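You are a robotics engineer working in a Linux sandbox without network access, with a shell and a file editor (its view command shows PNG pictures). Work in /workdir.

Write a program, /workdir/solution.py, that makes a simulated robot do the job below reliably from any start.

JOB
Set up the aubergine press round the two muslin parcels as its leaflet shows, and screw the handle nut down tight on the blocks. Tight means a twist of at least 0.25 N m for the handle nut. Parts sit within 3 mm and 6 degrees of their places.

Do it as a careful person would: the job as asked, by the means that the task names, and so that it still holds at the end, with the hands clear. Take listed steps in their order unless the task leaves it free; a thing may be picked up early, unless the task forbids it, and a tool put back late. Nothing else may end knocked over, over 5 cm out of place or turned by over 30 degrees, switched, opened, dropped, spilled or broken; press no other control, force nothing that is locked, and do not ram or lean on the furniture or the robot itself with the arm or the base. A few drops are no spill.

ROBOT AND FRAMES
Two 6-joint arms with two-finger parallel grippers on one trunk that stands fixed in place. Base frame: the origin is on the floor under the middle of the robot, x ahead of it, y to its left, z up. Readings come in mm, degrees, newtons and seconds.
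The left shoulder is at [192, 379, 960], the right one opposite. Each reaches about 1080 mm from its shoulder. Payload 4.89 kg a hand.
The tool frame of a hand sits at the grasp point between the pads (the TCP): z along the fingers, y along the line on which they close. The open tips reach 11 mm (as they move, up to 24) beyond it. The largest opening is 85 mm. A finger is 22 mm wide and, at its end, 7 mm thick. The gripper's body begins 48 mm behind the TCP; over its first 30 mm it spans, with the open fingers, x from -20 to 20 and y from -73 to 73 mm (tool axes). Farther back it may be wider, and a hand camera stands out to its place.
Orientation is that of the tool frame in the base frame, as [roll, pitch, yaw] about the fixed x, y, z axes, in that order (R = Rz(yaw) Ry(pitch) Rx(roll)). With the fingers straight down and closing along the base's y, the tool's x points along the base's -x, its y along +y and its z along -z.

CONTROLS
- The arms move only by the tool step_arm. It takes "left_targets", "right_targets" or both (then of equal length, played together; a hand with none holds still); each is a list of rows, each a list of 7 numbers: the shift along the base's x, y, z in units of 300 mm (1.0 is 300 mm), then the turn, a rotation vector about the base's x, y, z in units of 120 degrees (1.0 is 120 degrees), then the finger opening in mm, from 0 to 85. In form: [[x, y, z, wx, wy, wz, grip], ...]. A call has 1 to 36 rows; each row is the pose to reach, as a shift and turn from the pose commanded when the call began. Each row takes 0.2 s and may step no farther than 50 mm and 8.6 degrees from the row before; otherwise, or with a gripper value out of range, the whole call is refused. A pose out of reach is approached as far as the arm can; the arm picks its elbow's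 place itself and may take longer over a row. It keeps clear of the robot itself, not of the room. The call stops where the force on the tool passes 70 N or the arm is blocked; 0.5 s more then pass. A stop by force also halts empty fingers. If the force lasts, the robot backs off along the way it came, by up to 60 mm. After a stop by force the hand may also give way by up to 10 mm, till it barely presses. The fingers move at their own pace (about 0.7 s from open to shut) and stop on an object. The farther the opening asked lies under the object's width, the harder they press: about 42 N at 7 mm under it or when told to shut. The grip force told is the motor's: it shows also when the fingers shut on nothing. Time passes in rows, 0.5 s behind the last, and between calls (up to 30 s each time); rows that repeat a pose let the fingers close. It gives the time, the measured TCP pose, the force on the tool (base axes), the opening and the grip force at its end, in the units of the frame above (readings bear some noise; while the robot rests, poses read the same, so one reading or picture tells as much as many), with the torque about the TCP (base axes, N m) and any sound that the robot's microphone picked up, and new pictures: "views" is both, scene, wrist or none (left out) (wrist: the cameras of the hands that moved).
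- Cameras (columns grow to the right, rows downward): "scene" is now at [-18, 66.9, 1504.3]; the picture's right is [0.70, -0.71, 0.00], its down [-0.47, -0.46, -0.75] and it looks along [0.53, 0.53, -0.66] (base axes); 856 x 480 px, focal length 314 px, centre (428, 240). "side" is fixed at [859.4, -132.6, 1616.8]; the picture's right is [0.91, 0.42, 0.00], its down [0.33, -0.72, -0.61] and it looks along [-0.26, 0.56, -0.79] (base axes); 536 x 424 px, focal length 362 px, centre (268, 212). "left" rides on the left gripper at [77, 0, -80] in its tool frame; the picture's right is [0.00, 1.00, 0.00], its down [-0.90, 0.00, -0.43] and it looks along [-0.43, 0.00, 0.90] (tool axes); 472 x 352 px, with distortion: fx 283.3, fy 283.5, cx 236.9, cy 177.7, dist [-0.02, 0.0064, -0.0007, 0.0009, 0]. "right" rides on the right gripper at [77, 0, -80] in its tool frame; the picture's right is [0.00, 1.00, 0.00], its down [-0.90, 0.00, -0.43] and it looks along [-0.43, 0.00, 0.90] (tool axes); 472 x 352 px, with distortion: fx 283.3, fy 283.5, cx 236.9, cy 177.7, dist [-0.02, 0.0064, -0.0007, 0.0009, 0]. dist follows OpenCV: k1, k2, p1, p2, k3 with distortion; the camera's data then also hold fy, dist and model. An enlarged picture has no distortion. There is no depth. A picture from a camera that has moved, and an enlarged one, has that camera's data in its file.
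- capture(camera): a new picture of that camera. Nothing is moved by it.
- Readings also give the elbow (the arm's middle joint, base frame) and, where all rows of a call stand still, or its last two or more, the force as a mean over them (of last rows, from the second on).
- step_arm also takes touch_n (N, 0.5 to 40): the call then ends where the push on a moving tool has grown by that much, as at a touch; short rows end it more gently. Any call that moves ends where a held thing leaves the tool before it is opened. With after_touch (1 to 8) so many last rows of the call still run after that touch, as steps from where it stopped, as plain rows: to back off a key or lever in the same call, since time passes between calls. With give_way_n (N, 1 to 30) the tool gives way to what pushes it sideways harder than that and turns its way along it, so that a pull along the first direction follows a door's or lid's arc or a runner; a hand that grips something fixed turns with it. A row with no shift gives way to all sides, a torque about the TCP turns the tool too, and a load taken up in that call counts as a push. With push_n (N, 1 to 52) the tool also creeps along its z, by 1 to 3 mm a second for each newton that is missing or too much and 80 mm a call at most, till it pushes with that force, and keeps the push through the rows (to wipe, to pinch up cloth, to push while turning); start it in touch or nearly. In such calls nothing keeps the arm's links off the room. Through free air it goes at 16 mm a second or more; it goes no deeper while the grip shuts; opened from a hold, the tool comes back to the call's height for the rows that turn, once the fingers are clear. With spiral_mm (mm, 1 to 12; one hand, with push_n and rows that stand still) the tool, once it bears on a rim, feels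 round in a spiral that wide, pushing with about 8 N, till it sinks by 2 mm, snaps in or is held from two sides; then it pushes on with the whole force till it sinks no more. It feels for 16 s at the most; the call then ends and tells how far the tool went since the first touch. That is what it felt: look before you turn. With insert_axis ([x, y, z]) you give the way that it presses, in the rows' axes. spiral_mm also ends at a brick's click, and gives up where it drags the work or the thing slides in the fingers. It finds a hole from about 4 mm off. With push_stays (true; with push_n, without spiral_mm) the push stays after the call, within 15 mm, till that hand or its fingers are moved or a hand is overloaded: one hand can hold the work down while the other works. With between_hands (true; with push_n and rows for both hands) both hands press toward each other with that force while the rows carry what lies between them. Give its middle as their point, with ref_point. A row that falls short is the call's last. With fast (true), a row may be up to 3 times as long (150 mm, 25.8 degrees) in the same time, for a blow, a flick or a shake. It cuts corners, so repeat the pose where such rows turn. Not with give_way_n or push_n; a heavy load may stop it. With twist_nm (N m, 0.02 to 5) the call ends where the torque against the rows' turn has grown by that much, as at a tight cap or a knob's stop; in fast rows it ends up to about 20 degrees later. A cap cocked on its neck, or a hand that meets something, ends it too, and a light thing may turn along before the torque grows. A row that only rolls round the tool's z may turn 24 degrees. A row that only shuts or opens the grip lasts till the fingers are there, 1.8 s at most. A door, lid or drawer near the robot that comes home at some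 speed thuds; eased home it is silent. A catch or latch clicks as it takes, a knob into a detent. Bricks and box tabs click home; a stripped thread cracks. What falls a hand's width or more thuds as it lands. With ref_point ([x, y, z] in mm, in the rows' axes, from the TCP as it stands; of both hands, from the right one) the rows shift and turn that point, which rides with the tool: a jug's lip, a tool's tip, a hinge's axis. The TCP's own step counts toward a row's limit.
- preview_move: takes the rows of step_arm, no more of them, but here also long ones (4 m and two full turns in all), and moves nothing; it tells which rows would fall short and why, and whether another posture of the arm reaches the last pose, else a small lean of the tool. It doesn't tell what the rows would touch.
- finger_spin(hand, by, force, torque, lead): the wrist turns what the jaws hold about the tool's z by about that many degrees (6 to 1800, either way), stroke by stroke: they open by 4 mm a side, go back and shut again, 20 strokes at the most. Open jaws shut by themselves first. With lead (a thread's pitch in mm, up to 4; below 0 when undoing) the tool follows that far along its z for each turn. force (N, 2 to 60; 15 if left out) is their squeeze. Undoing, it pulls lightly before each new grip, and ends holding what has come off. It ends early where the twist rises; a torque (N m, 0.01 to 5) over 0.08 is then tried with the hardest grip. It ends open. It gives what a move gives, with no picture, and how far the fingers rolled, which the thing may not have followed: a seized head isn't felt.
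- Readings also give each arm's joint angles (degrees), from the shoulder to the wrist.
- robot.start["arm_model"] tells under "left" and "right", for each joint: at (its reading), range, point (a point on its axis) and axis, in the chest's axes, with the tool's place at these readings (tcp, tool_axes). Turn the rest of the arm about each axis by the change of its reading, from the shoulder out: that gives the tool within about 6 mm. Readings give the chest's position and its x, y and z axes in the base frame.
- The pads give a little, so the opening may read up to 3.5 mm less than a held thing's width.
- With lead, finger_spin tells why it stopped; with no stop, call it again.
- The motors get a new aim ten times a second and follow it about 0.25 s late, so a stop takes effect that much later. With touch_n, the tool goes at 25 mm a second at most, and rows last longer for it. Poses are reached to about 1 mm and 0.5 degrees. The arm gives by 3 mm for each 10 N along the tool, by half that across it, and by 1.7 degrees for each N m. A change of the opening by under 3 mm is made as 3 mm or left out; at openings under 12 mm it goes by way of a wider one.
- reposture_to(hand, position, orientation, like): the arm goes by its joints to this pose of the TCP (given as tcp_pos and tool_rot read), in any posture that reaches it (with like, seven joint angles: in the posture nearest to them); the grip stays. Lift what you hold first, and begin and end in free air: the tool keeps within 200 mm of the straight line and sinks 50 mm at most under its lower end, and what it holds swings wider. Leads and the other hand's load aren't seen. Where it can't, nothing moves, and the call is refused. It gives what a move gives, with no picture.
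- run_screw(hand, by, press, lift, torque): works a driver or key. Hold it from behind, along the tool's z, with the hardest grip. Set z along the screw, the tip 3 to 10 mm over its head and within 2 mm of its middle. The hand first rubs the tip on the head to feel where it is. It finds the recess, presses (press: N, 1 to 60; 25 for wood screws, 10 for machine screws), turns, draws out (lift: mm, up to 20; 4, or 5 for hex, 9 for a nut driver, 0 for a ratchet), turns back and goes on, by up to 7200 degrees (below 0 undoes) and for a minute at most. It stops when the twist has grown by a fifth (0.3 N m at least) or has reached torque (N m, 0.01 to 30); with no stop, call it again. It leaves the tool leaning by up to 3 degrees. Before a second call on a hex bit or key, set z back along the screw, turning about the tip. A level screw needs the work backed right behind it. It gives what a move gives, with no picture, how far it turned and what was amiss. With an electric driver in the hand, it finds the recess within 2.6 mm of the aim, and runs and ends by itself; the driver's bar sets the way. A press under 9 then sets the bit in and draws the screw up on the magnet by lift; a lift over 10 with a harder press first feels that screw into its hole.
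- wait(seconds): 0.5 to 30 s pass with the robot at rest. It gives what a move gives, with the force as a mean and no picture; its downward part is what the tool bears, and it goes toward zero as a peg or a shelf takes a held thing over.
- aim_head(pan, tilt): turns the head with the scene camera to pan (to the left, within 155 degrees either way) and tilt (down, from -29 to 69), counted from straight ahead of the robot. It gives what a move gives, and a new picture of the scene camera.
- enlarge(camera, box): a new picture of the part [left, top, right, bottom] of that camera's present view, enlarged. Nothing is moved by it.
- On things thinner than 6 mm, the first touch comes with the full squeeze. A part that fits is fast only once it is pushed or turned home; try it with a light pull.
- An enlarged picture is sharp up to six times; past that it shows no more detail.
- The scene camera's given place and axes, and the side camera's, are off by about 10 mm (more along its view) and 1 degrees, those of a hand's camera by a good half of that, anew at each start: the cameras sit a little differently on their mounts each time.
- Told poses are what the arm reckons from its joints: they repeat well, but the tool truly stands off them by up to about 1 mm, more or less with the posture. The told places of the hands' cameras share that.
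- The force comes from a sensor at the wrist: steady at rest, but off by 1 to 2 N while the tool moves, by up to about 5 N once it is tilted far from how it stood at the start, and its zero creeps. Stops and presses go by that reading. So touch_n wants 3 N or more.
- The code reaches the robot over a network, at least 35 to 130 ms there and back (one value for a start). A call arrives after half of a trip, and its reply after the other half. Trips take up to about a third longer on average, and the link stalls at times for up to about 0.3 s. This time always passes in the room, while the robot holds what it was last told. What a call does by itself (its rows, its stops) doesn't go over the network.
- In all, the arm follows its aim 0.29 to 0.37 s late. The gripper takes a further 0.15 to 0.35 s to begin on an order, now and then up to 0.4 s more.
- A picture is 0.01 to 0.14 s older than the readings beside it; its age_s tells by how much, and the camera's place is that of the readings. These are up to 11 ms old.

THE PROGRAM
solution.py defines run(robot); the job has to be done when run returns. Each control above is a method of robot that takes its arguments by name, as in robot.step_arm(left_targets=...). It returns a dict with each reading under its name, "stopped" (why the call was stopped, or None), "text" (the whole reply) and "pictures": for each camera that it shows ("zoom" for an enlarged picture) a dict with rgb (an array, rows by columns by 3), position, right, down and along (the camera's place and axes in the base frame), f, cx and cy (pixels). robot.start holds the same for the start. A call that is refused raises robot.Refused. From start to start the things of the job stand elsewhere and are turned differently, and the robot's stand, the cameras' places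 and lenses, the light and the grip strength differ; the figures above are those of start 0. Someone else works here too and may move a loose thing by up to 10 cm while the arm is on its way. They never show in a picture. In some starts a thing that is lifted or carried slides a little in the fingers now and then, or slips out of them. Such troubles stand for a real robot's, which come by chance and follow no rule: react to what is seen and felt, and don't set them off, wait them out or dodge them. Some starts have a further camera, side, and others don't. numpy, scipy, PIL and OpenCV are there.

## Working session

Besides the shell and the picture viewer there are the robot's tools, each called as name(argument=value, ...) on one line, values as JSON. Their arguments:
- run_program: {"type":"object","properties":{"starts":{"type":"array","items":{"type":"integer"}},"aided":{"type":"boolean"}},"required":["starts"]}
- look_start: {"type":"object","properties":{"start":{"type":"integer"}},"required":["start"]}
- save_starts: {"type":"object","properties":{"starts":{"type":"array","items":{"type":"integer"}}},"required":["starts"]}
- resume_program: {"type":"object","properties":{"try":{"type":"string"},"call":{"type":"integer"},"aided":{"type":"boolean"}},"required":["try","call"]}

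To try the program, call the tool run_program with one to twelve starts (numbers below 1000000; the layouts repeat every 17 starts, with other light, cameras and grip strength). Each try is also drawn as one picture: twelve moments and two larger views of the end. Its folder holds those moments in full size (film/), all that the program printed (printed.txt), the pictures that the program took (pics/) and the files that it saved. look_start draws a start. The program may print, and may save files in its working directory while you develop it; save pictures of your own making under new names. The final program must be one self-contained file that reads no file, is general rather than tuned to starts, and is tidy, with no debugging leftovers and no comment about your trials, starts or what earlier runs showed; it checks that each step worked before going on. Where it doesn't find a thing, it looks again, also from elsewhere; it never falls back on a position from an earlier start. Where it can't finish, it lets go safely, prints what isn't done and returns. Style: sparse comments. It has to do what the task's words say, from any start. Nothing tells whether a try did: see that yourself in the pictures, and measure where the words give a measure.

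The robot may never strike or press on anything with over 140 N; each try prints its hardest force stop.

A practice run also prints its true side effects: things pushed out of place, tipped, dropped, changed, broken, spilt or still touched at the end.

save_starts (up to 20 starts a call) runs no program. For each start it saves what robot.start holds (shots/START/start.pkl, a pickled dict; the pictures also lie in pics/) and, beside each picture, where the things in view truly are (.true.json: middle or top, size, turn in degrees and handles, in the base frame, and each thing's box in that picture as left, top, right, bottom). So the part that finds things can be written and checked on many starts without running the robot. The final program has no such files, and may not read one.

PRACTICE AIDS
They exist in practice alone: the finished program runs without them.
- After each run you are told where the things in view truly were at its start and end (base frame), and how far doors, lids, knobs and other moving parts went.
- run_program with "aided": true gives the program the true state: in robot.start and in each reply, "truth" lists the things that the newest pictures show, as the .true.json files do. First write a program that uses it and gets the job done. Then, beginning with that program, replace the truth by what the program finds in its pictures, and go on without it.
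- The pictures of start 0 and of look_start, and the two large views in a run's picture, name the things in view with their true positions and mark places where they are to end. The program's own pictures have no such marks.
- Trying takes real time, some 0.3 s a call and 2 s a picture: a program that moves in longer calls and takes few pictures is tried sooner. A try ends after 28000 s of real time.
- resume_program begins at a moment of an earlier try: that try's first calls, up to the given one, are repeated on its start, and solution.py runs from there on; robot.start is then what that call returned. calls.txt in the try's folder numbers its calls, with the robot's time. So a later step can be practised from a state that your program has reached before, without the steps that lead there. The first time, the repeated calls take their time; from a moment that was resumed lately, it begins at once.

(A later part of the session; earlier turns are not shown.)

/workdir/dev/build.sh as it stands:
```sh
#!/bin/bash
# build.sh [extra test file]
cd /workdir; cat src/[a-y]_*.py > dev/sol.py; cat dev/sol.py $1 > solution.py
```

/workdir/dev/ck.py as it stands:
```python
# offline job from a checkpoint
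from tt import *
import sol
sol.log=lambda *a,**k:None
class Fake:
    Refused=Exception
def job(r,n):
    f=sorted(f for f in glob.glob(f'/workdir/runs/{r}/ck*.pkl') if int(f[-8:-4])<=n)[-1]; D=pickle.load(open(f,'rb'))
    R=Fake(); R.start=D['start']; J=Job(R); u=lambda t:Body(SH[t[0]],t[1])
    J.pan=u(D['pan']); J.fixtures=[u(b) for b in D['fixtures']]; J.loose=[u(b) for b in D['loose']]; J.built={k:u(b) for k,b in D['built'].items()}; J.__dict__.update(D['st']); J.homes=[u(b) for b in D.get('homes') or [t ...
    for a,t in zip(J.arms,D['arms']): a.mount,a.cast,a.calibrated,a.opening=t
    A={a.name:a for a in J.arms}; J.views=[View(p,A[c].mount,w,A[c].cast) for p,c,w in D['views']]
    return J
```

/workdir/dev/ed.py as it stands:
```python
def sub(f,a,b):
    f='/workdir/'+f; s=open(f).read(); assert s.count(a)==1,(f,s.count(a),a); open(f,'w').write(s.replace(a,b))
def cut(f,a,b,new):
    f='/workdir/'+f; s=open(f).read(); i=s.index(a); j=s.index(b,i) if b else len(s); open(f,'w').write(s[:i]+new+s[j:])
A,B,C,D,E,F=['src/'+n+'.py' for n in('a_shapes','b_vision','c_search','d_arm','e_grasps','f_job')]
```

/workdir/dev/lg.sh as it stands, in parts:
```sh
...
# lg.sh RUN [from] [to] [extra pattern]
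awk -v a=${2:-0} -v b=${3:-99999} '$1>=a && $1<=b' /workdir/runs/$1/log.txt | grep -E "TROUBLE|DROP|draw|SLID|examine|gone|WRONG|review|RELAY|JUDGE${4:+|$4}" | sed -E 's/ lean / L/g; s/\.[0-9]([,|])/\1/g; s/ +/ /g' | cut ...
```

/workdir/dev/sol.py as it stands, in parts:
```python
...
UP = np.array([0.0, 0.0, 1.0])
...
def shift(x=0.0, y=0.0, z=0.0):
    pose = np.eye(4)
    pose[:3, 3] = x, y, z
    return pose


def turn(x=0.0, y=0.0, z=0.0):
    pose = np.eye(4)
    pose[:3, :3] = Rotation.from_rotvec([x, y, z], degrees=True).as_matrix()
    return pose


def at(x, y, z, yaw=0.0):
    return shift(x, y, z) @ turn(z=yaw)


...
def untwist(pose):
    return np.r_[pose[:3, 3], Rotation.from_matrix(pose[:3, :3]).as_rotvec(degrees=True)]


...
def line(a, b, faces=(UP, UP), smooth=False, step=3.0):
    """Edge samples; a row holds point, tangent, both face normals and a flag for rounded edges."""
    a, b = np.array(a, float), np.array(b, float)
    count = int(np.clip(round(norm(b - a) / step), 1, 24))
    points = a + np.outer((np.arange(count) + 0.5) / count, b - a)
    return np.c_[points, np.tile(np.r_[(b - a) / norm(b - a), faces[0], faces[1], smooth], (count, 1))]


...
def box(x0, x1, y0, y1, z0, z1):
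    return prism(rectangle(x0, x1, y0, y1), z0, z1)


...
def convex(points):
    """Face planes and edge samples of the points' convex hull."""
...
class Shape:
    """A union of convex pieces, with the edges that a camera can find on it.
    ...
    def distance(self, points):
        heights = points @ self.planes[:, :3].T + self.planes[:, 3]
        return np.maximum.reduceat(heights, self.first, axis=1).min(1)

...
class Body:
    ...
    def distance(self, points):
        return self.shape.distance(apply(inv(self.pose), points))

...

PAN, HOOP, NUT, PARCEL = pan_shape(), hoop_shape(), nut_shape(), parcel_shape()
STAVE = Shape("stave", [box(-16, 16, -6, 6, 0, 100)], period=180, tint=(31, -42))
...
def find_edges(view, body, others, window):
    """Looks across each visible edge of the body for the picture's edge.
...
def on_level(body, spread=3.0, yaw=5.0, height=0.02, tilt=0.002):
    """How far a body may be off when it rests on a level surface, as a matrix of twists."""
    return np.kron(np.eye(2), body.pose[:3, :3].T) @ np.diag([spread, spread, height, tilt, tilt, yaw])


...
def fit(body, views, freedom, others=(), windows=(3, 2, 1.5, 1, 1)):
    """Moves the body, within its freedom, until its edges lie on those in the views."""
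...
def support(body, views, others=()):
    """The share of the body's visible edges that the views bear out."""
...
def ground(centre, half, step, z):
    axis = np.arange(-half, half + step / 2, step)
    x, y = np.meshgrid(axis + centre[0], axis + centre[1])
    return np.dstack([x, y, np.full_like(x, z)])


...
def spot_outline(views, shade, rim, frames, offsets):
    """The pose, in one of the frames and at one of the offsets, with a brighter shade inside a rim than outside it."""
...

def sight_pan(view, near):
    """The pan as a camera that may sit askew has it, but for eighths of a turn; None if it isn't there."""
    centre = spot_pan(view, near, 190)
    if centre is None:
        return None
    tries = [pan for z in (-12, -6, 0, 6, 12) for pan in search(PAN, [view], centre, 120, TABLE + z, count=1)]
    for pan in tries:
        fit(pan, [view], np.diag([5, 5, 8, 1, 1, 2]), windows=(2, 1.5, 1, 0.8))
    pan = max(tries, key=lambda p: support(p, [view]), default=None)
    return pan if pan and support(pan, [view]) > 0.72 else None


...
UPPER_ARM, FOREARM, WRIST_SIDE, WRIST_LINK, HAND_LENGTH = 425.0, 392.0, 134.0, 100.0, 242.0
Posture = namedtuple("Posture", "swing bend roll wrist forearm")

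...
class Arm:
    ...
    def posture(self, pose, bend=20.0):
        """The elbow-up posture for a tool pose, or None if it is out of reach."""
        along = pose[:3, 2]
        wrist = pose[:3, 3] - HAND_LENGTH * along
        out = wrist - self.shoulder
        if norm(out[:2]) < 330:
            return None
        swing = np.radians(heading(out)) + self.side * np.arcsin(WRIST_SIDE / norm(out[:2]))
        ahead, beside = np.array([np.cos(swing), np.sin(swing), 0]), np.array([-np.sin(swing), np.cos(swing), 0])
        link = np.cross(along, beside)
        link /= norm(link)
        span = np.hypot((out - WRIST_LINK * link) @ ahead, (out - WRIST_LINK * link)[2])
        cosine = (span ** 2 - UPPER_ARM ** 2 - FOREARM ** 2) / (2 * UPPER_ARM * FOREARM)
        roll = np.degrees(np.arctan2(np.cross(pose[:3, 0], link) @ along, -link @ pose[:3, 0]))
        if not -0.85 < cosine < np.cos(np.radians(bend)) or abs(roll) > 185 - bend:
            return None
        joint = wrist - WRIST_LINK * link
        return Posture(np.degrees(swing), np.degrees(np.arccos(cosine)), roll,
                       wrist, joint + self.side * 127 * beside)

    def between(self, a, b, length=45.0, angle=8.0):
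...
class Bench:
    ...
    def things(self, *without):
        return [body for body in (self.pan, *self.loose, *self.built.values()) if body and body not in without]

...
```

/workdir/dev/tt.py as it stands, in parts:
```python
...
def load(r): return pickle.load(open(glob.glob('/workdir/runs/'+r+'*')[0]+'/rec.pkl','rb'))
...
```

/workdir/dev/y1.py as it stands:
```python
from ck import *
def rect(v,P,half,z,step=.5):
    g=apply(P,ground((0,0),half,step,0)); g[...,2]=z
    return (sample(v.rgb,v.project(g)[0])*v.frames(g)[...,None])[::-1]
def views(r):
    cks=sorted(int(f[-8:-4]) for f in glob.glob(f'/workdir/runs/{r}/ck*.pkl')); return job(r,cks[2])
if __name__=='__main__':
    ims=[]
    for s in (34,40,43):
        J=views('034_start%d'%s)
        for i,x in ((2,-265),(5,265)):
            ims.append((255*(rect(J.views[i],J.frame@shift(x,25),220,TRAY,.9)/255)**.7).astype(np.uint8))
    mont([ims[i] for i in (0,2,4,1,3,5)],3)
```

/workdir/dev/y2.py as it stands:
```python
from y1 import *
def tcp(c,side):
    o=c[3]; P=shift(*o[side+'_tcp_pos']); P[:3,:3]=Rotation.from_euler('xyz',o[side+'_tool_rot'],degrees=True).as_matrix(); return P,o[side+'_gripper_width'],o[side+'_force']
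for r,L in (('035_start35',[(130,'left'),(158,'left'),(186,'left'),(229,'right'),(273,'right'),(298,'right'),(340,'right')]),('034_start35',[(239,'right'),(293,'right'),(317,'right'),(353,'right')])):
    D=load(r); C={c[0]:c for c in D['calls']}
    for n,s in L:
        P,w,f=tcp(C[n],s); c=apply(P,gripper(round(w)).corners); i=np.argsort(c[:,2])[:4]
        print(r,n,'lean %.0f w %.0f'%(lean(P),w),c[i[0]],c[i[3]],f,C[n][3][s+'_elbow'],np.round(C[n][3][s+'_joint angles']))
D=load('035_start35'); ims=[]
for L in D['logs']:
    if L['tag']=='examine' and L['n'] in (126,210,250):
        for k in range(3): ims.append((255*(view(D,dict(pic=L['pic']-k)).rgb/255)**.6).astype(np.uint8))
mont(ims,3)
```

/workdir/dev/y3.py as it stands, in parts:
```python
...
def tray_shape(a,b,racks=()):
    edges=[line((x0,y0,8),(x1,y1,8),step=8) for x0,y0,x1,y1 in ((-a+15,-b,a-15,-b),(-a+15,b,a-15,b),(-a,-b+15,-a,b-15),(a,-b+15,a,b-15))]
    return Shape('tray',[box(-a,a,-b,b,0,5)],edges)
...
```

View /workdir/m0.png

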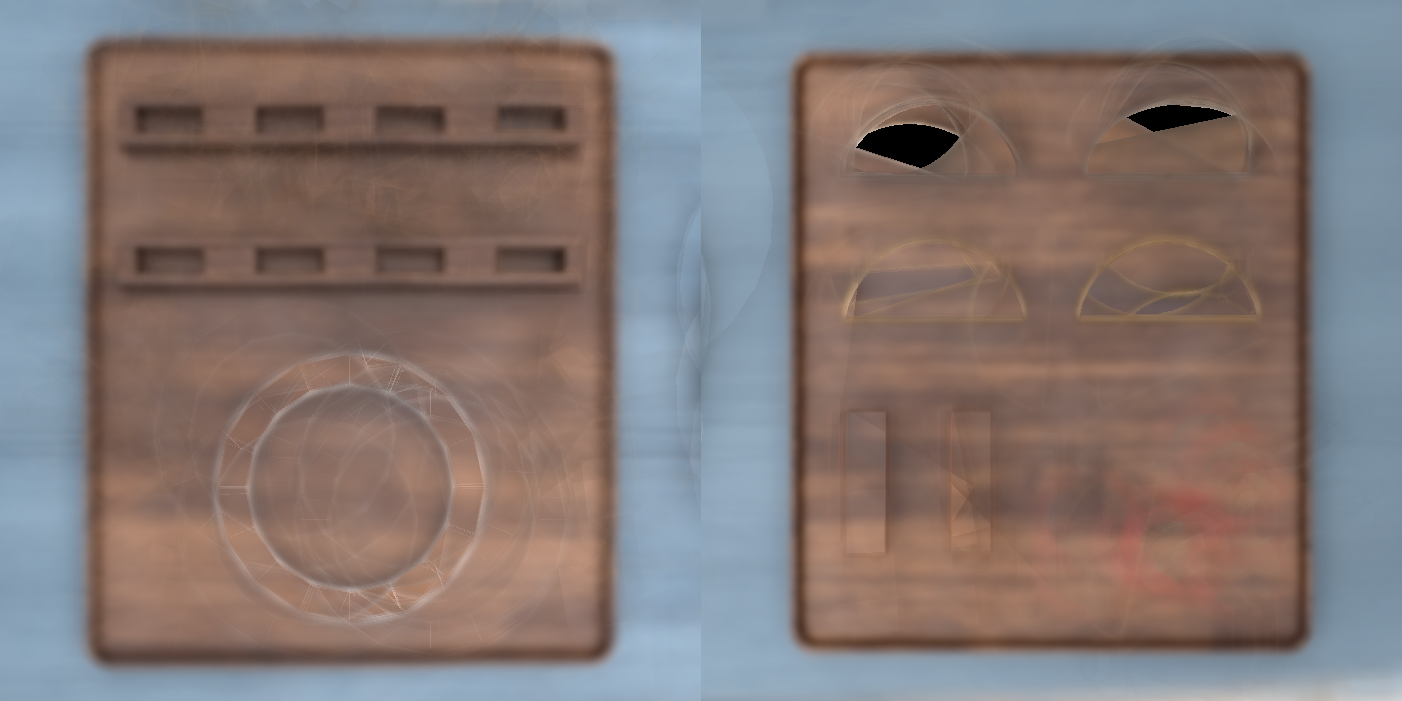

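```bash
cd /workdir/runs; for d in 008* 01[4-9]* 020* 024* 034*; do [ -f $d/log.txt ] || continue; n=$(grep -cE "TROUBLE.*(left the tool|slipped out)" $d/log.txt); s=$(grep -c SLID $d/log.txt); t=$(grep -c TROUBLE $d/log.txt); echo -n "$d:$n/$s/$t "; done; echo; for d in 019* 024* 034*; do grep -nE -B3 -A14 "TROUBLE.*(left the tool|slipped out)" $d/log.txt | grep -E "TROUBLE|examine|found|plan|rescue|draw " | head -7 | sed -E "s/^[0-9]+[-:] */$d /; s/ lean / L/g; s/\.[0-9]([,|])/\1/g; s/ +/ /g" | cut -c1-125; done
```

```text
014_start1:0/0/0 014_start9:0/0/0 015_start1:0/11/9 015_start9:2/19/15 016_start3:0/0/0 016_start4:0/0/9 017_start15:1/0/9 017_start4:0/0/9 017_start5:0/0/1 017_start7:0/0/2 018_start15:2/0/12 018_start4:0/0/0 019_start10:0/0/1 019_start12:2/0/12 019_start13:0/0/3 019_start14:0/0/1 019_start2:2/0/2 019_start8:1/0/9 020_start12:1/2/12 020_start8:1/1/3 024_start28:1/1/1 024_start29:0/0/0 024_start30:0/0/1 024_start31:0/0/0 024_start32:0/0/1 024_start33:0/1/0 034_start34:0/0/0 034_start35:2/0/11 034_start36:0/0/0 034_start37:0/0/0 034_start38:0/0/0 034_start39:2/2/8 034_start40:0/0/0 034_start41:2/2/2 034_start42:0/0/1 034_start43:1/1/2 034_start44:0/0/0 034_start45:0/0/0 
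019_start12 94 221s TROUBLE the stave slipped out
019_start12 252 552s TROUBLE the stave slipped out
019_start12 262 569s found stave(946,347,746|171.5 L90.0) 1.45
019_start12 262 569s plan 8 stave(946,347,746|171.5 L90.0) left 30.00 32 48 10.63 direct
019_start12 268 586s TROUBLE the stave isn't where it was
019_start12 279 608s found stave(946,349,746|172.7 L90.0) 1.28
019_start12 279 608s plan 8 stave(946,349,746|172.7 L90.0) left 40.00 32 48 11.17 direct
019_start2 221 439s TROUBLE the right arm didn't arrive (stopped in row 6 (right hand): the held thing left the tool; the com
019_start2 231 454s found half board(799,-363,758|-44.5 L0.0) 1.92
019_start2 231 454s plan 11 half board(799,-363,758|-44.5 L0.0) right 7.00 12.40 28.40 2.55 direct
019_start2 254 500s TROUBLE the right arm didn't arrive (stopped in row 19 (right hand): the held thing left the tool; the co
019_start2 270 527s plan 12 half board(799,-51,831|97.5 L0.1) right 0.00 12.40 28.40 1.74 direct
019_start8 65 158s TROUBLE the right arm didn't arrive (stopped in row 6 (right hand): the held thing left the tool; the comm
019_start8 135 317s TROUBLE no parcel can be brought to its place
024_start28 79 179s TROUBLE the stave slipped out
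024_start28 95 209s examine stave(892,302,795|109.6 L0.0) 0.92 stave(893,302,795|109.5 L0.2) 0.91 0.79
024_start28 95 209s found stave(893,302,794|109.6 L0.0) 2.26
024_start28 95 209s plan 2 stave(798,355,795|18.7 L0.0) left 10.00 12 28 1.65 direct
034_start35 78 182s TROUBLE the stave slipped out
034_start35 94 210s examine stave(881,52,795|157.9 L0.0) 0.41 stave(877,38,793|-22.1 L16.5) 0.97 0.78
034_start35 94 210s found stave(877,38,793|-22.1 L16.5) 1.33
034_start35 94 210s plan 2 stave(877,38,793|-22.1 L16.5) left 30.00 12 28 3.35 direct
034_start35 102 232s TROUBLE the left arm didn't arrive (stopped in row 6 (left hand): the held thing left the tool; the comm
034_start39 419 1184s TROUBLE the parcel slipped out
034_start39 435 1214s examine parcel(894,-293,771|-82.1 L0.0) 0.84 parcel(895,-293,769|-82.1 L1.3) 0.92 0.90
034_start39 435 1214s found parcel(895,-293,769|-82.1 L1.3) 1.97
034_start39 435 1214s rescue parcel(895,-293,769|-82.1 L1.3) 1.00 right 36.02 34.50 49.50 PASS [693.11 258.13 834.09] 33.18 3
034_start39 1120 3076s TROUBLE the right arm didn't arrive (stopped in row 5 (right hand): the held thing left the tool; the 
034_start39 1135 3102s examine parcel(896,-183,771|151.6 L0.0) 0.59 parcel(898,-182,774|-29.6 L8.4) 0.92 0.88
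034_start39 1135 3102s found parcel(898,-182,774|-29.6 L8.4) 1.55
034_start41 182 404s TROUBLE the left arm didn't arrive (stopped in row 9 (left hand): the held thing left the tool; the comm
034_start41 291 632s TROUBLE the right arm didn't arrive (stopped in row 6 (right hand): the held thing left the tool; the co
034_start41 313 678s examine block(732,-222,757|88.3 L0.0) 0.90 block(732,-222,756|88.3 L1.2) 0.86 0.80
034_start41 313 678s found block(732,-222,756|88.3 L0.0) 1.66
034_start41 313 678s plan 13 block(743,-336,757|58.3 L0.0) right 10.00 72 85 2.24 direct
034_start43 140 291s TROUBLE the stave slipped out
034_start43 156 320s examine stave(979,235,746|126.0 L90.0) 0.56 stave(978,235,754|123.5 L80.8) 0.85 0.71
034_start43 156 320s found stave(978,235,754|123.5 L80.8) 1.41
034_start43 156 320s plan 4 stave(978,235,754|123.5 L80.8) left 60.00 32 36 17.68 direct
```

```bash
cd /workdir/dev; cat > y4.py <<'E'
from y1 import *
D=load('035_start35'); C={c[0]:c for c in D['calls']}
for n in list(range(337,346))+list(range(362,378)):
    c=C[n]; o=c[3]
    if c[1] in('capture','enlarge') or 'right_targets' not in c[2]: continue
    R=np.array(c[2]['right_targets'])
    print(n,len(R),R[-1][:3]*300,R[-1][3:6]*120,'->',o['right_tcp_pos'],o['right_tool_rot'],np.round(o['right_joint angles']),o['right_elbow'])
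    if n in (364,365,370): print(o['text'][:700])
J=job('035_start35',362); print(J.robot.start['arm_model']['right'])
E
python3 y4.py
```

```text
337 28 [ 197.21  766.84 -244.88] [-72.98  11.33 149.31] -> [682.1, 148.4, 834.8] [-153.0, -46.7, -51.5] [  45.   59.    0.   71.  162.  134. -109.] [312.8, -159.1, 1180.0]
338 6 [ 28.38 109.59 -35.36] [-20.61  -1.82  13.13] -> [711.0, 257.6, 799.0] [-179.6, -60.1, -16.6] [  50.   80.    0.   36.  152.  142. -132.] [326.0, -97.2, 1034.0]
340 11 [ -1.5    1.01 -32.5 ] [-0.15  0.12  0.15] -> [709.5, 258.8, 772.1] [-178.9, -60.3, -17.3] [  50.   83.    0.   34.  153.  142. -132.] [327.1, -93.1, 1012.1]
341 3 [0. 0. 1.] [ 0.  0. -0.] -> [709.4, 259.1, 773.0] [-179.1, -60.3, -17.2] [  50.   83.    0.   34.  153.  142. -132.] [327.0, -93.1, 1013.1]
343 5 [ 0.  0. 60.] [ 0.  0. -0.] -> [709.5, 258.6, 832.7] [-179.0, -60.3, -17.2] [  50.   77.    0.   38.  150.  142. -132.] [322.0, -99.0, 1057.0]
364 27 [185.42 763.12   0.  ] [-60.83   8.8  153.18] -> [670.1, 144.5, 1079.4] [-158.5, -38.2, -49.0] [  43.   40.    0.   61.  126.  126. -103.] [252.8, -228.1, 1285.9]
time: 1053.1
left_tcp_pos: [529.6, 420.2, 1080.5]
left_tool_rot: [180.0, -0.1, -179.9]
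left_force: [-0.6, -0.8, -0.6]
left_torque: [0.14, -0.06, 0.01]
left_gripper_width: 85.0
left_gripper_force: 0.0
left_joint angles: [-16.6, -5.0, 0.0, 103.9, 98.9, 90.0, -16.5]
left_elbow: [27.0, 403.1, 1382.9]
right_tcp_pos: [670.1, 144.5, 1079.4]
right_tool_rot: [-158.5, -38.2, -49.0]
right_force: [0.4, -0.3, 1.3]
right_torque: [0.09, 0.13, -0.04]
right_gripper_width: 48.0
right_gripper_force: 0.0
right_joint angles: [43.4, 39.9, 0.0, 60.7, 125.6, 126.2, -103.4]
right_elbow: [252.8, -228.1, 1285.9]
right joints allow a turn about the tool's z of: [270.0, -70.0]
chest position: [-0.0, -0.1, 960.0]
chest a
365 13 [  29.04  117.23 -277.95] [-19.33  -1.48  17.42] -> [699.9, 261.6, 1030.5] [-179.8, -50.3, -16.2] [  49.   62.    0.   31.  120.  134. -126.] [301.1, -132.9, 1161.0]
time: 1055.0
left_tcp_pos: [529.7, 420.7, 1080.4]
left_tool_rot: [-179.9, -0.1, -179.9]
left_force: [-0.3, -0.5, 0.1]
left_torque: [0.09, -0.05, 0.01]
left_gripper_width: 85.0
left_gripper_force: 0.1
left_joint angles: [-16.6, -5.0, 0.0, 103.9, 98.8, 90.0, -16.5]
left_elbow: [27.0, 403.1, 1382.9]
right_tcp_pos: [699.9, 261.6, 1030.5]
right_tool_rot: [-179.8, -50.3, -16.2]
right_force: [0.2, 0.4, 1.1]
right_torque: [0.02, 0.11, -0.11]
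right_gripper_width: 48.0
right_gripper_force: 0.1
right_joint angles: [48.9, 61.8, 0.0, 31.2, 120.1, 134.2, -126.0]
right_elbow: [301.1, -132.9, 1161.0]
right hand out of reach, approached as far as the arm can: row 6 (row 6: the arm would meet the other arm; s
369 3 [0. 0. 0.] [0. 0. 0.] -> [699.8, 261.4, 1030.5] [-179.8, -50.3, -16.3] [  49.   62.    0.   31.  120.  134. -126.] [301.1, -132.9, 1161.0]
370 8 [  -2.87    0.97 -231.24] [-2.83 -9.28 -0.15] -> [699.8, 261.4, 1030.5] [-179.8, -50.3, -16.3] [  49.   62.    0.   31.  120.  134. -126.] [301.1, -132.9, 1161.0]
time: 1063.5
left_tcp_pos: [529.7, 420.3, 1080.5]
left_tool_rot: [180.0, -0.1, -179.9]
left_force: [-0.3, -0.6, -0.1]
left_torque: [0.11, -0.05, 0.0]
left_gripper_width: 85.0
left_gripper_force: 0.1
left_joint angles: [-16.6, -5.0, 0.0, 103.9, 98.8, 90.0, -16.5]
left_elbow: [27.0, 403.1, 1382.9]
right_tcp_pos: [699.8, 261.4, 1030.5]
right_tool_rot: [-179.8, -50.3, -16.3]
right_force: [0.3, 0.5, 1.2]
right_torque: [0.01, 0.13, -0.12]
right_gripper_width: 48.0
right_gripper_force: 0.0
right_joint angles: [48.9, 61.8, 0.0, 31.2, 120.0, 134.2, -126.0]
right_elbow: [301.1, -132.9, 1161.0]
right hand out of reach, approached as far as the arm can: row 1 (row 1: the arm would meet the other arm; sh
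374 3 [0. 0. 0.] [0. 0. 0.] -> [699.8, 261.4, 1030.5] [-179.8, -50.3, -16.3] [  49.   62.    0.   31.  120.  134. -126.] [301.1, -132.9, 1161.0]
375 22 [   1.89   -0.43 -208.61] [ 113.71  -31.05 -115.54] -> [699.5, 261.5, 1029.6] [-179.0, -50.2, -17.4] [  49.   62.    0.   31.  120.  134. -125.] [300.9, -133.1, 1159.9]Traceback (most recent call last):
  File "/workdir/dev/y4.py", line 4, in <module>
    c=C[n]; o=c[3]
      ~^^^
KeyError: 376
```

```bash
cd /workdir/dev; cp -r ../src src_035; python3 - <<'E'
from ed import *
sub(A,'''PAN, HOOP, NUT, PARCEL =''','''def tray_shape(a, b, racks=()):
    """A tray's rim and its slotted racks, without its floor."""
    pieces = [box(-a, a, y, y + 5.5, 0, 10) for y in (-b, b - 5.5)] + [box(x, x + 5.5, -b, b, 0, 10) for x in (-a, a - 5.5)]
    edges = [line((15 - a, y, 8), (a - 15, y, 8)) for y in (-b, b)] + [line((x, 15 - b, 8), (x, b - 15, 8)) for x in (-a, a)]
    for y in racks:
        pieces += [box(-114.5, 114.5, y + side, y + side + 5, 5, 19) for side in (-11.7, 6.7)]
        pieces += [box(max(x - 13, -114.5), min(x + 13, 114.5), y - 11.7, y + 11.7, 5, 19) for x in range(-120, 121, 60)]
    return Shape("tray", pieces, edges)


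TRAYS = tray_shape(135, 160, (45, 115)), tray_shape(130, 150)
PAN, HOOP, NUT, PARCEL =''')
sub(C,'''def sight_pan(''','''def spot_tray(shape, views, near, others):
    """A tray is browner than the table round it."""
    a, b, _ = shape.corners.max(0)

    def rim(margin):
        return ([(x, side * (b + margin / 2), 8) for side in (-1, 1) for x in np.linspace(20 - a, a - 20, 8)]
                + [(side * (a + margin / 2), y, 8) for side in (-1, 1) for y in np.linspace(20 - b, b - 20, 8)])
    frames = [near @ turn(z=yaw) for yaw in range(-20, 21, 2)]
    pose = spot_outline(views, lambda rgb: rgb[..., 0] / rgb[..., 2], rim, frames, ground((0, 0), 112, 4, 0))
    if pose is None:
        return None
    tray = Body(shape, pose)
    fit(tray, views, on_level(tray), others, (4, 3, 2, 1.5))
    return tray if support(tray, views, others) > 0.6 else None


def sight_pan(''')
sub(D,'''Posture = namedtuple("Posture", "swing bend roll wrist forearm")''','''Posture = namedtuple("Posture", "swing bend roll wrist forearm elbow")''')
sub(D,'''        span = np.hypot((out - WRIST_LINK * link) @ ahead, (out - WRIST_LINK * link)[2])
''','''        far, high = (out - WRIST_LINK * link) @ ahead, (out - WRIST_LINK * link)[2]
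        span = np.hypot(far, high)
''')
sub(D,'''        joint = wrist - WRIST_LINK * link
        return Posture(np.degrees(swing), np.degrees(np.arccos(cosine)), roll,
                       wrist, joint + self.side * 127 * beside)
''','''        rise = np.arctan2(high, far) + np.arccos((UPPER_ARM + FOREARM * cosine) / span)
        elbow = self.shoulder + UPPER_ARM * (np.cos(rise) * ahead + np.sin(rise) * UP)
        return Posture(np.degrees(swing), np.degrees(np.arccos(cosine)), roll,
                       wrist, wrist - WRIST_LINK * link + self.side * 127 * beside, elbow)
''')
E
./build.sh dev/rec.py
cat > y5.py <<'E'
from y1 import *
from y2b import tcp
D=load('035_start35'); J=job('035_start35',362); E=[]
for c in D['calls']:
    if c[1]=='step_arm':
        for a in J.arms:
            P,w,f=tcp(c,a.name); p=a.posture(P,5)
            if p: E.append(p.elbow-c[3][a.name+'_elbow'])
print(J.arms[0].shoulder,np.abs(E).max(0),np.abs(E).mean(0))
P,w,f=tcp({c[0]:c for c in D['calls']}[229],'right'); p=J.arms[1].posture(P); print(p)
for t in np.linspace(0,1,11): print('%.0f'%J.pan.distance((p.forearm+t*(p.elbow-p.forearm))[None])[0],end=' ')
print()
for s in list(range(34,46)):
    J=views('034_start%d'%s); row=[]
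    for V,x,sh in ((J.views[:3],-265,TRAYS[0]),(J.views[3:],265,TRAYS[1])):
        t0=time.time(); T=spot_tray(sh,V,J.frame@shift(x,25),[J.pan]); dt=time.time()-t0
        E=[find_edges(v,T,J.things(),2.5) for v in V]; o=np.concatenate([e[0] for e in E]); j=np.vstack([e[1] for e in E]); pts=[]
        row+=[untwist(inv(J.frame)@T.pose)[[0,1,5]],'%.2f'%support(T,V,[J.pan]),'%.1fs'%dt]
        best=max(((support(Body(tray_shape(sh.corners.max(0)[0]+u,sh.corners.max(0)[1]+w),T.pose),V,J.things()),u,w) for u in (-2,-1,0,1) for w in (-2,-1,0,1)))
        row+=[best[1:]]
    print(s,*row)
E
sed -n '1,3p' y2.py > y2b.py; python3 y5.py
```

```text
[ 60.1 419.9 960. ] [5.52 7.65 1.  ] [3.04 5.91 0.37]
Posture(swing=np.float64(9.989361233276655), bend=np.float64(52.03758244770897), roll=np.float64(119.84945257622864), wrist=array([ 841.7 , -146.37,  900.9 ]), forearm=array([ 775.01, -287.07,  857.49]), elbow=array([ 460.66, -349.55, 1083.3 ]))
92 115 137 153 175 198 220 243 266 288 313 
34 [-257.12   25.77    2.55] 0.84 0.7s (-1, -2) [284.99  21.49   0.91] 0.96 0.7s (0, -1)
35 [-252.42   33.33   -3.11] 0.90 0.7s (-1, 1) [270.83   0.96  -1.16] 1.00 0.7s (1, 1)
36 [-255.76   11.01    1.23] 0.97 0.7s (0, 1) [251.96  12.79  -4.03] 0.84 0.7s (0, -2)
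37 [-261.11   45.09   -0.12] 0.80 0.7s (-2, 1) [255.51  12.65  -3.44] 0.84 0.7s (-1, -1)
38 [-228.1    54.66   -0.03] 0.90 0.7s (0, 0) [317.81  56.64  -0.49] 0.92 0.7s (-1, 0)
39 [-269.2    21.26   -1.87] 0.73 0.8s (-1, -2) [263.17  -3.26  -3.37] 0.79 0.8s (-2, 0)
40 [-256.92   21.71    1.99] 0.77 0.7s (-2, 0) [264.31   8.57  -3.74] 0.92 0.7s (0, -1)
41 [-281.08   22.25   -0.11] 0.61 0.7s (-1, 0) [258.89   5.23  -1.88] 0.99 0.7s (1, 1)
42 [-267.84   22.57    0.85] 1.00 0.7s (1, 1) [273.57  14.11   3.42] 0.93 0.7s (-1, -1)
43 [-266.64    8.09    1.23] 1.00 0.8s (0, 0) [280.6   -4.5    0.33] 0.90 0.8s (-2, 0)
44 [-253.05   15.81   -4.16] 0.63 0.7s (-2, -2) [267.42   7.49  -4.46] 0.95 0.7s (1, -1)
45 [-285.6    10.21   -2.24] 1.00 0.7s (0, 1) [250.27 -40.93  -6.09] 0.96 0.7s (1, 1)
```

```bash
cd /workdir/dev; cat > y6.py <<'E'
from y1 import *
def tshape(a,b,prof):
    # prof: list of (inset,z)
    pts=np.array([(sx*(a-i),sy*(b-i),z) for i,z in prof for sx in(-1,1) for sy in(-1,1)],float)
    e=convex(pts)[1]; e[:,12]=1
    e=e[(abs(e[:,5])<.01)&((abs(e[:,0])<a-15)|(abs(e[:,1])<b-15))]
    return Shape('t',[box(-a+2,a-2,-b+2,b-2,0,5)],[e])
JS=[views('034_start%d'%s) for s in range(34,46)]
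for k,(x,sl) in enumerate(((-265,slice(0,3)),(265,slice(3,6)))):
    a,b,_=TRAYS[k].corners.max(0)
    P=[spot_outline(J.views[sl],lambda rgb:rgb[...,0]/rgb[...,2],lambda m:[(u,s*(b+m/2),8) for s in(-1,1) for u in np.linspace(-a+20,a-20,8)]+[(s*(a+m/2),u,8) for s in(-1,1) for u in np.linspace(-b+20,b-20,8)],[J.frame@at(x,25,0,y) for y in range(-20,21,2)],ground((0,0),112,4,0)) for J in JS]
    for name,prof in (('box',[(0,0),(0,10)]),('box11',[(0,0),(0,11)]),('in1',[(1,0),(1,10)]),('round',[(2,0),(0,4),(0,8),(2,11)]),('flare',[(4,0),(0,9),(1,11)]),('flare2',[(6,0),(0,10)]),('r2',[(1,0),(0,1),(0,9),(1,10)])):
        sh=tshape(a,b,prof); S=[];Q=[];R=[]
        for J,p in zip(JS,P):
            V=J.views[sl]; T=Body(sh,p); fit(T,V,on_level(T),J.things(),(5,4,3,2,1.5))
            S.append(support(T,V,J.things()))
            for v in V:
                U=Body(sh,T.pose); fit(U,[v],on_level(U),J.things(),(4,3,2,1.5)); Q.append(untwist(inv(T.pose)@U.pose)[[0,1,5]])
                o,j,c=find_edges(v,U,J.things(),2.5); R.append(np.median(abs(o)))
        print(k,name,np.percentile(S,[0,50]),np.std(Q,0),'res %.2f'%np.mean(R))
E
python3 y6.py
```

```text
0 box [0.61 0.7 ] [0.93 1.28 0.16] res 0.58
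0 box11 [0.56 0.65] [1.05 1.44 0.21] res 0.78
0 in1 [0.66 0.78] [0.53 0.75 0.15] res 0.45
0 round [0.68 0.73] [0.65 0.86 0.1 ] res 0.38
0 flare [0.63 0.71] [0.8  1.09 0.11] res 0.47
0 flare2 [0.61 0.68] [0.9  1.25 0.17] res 0.56
0 r2 [0.63 0.73] [0.78 1.04 0.13] res 0.41
1 box [0.56 0.69] [1.05 0.91 0.15] res 0.51
1 box11 [0.54 0.66] [1.02 1.09 0.2 ] res 0.78
1 in1 [0.74 0.82] [0.49 0.7  0.21] res 0.44
1 round [0.67 0.76] [0.71 0.83 0.17] res 0.37
1 flare [0.61 0.72] [0.85 0.89 0.12] res 0.42
1 flare2 [0.57 0.69] [1.03 0.97 0.12] res 0.51
1 r2 [0.6  0.72] [0.86 0.77 0.12] res 0.39
```

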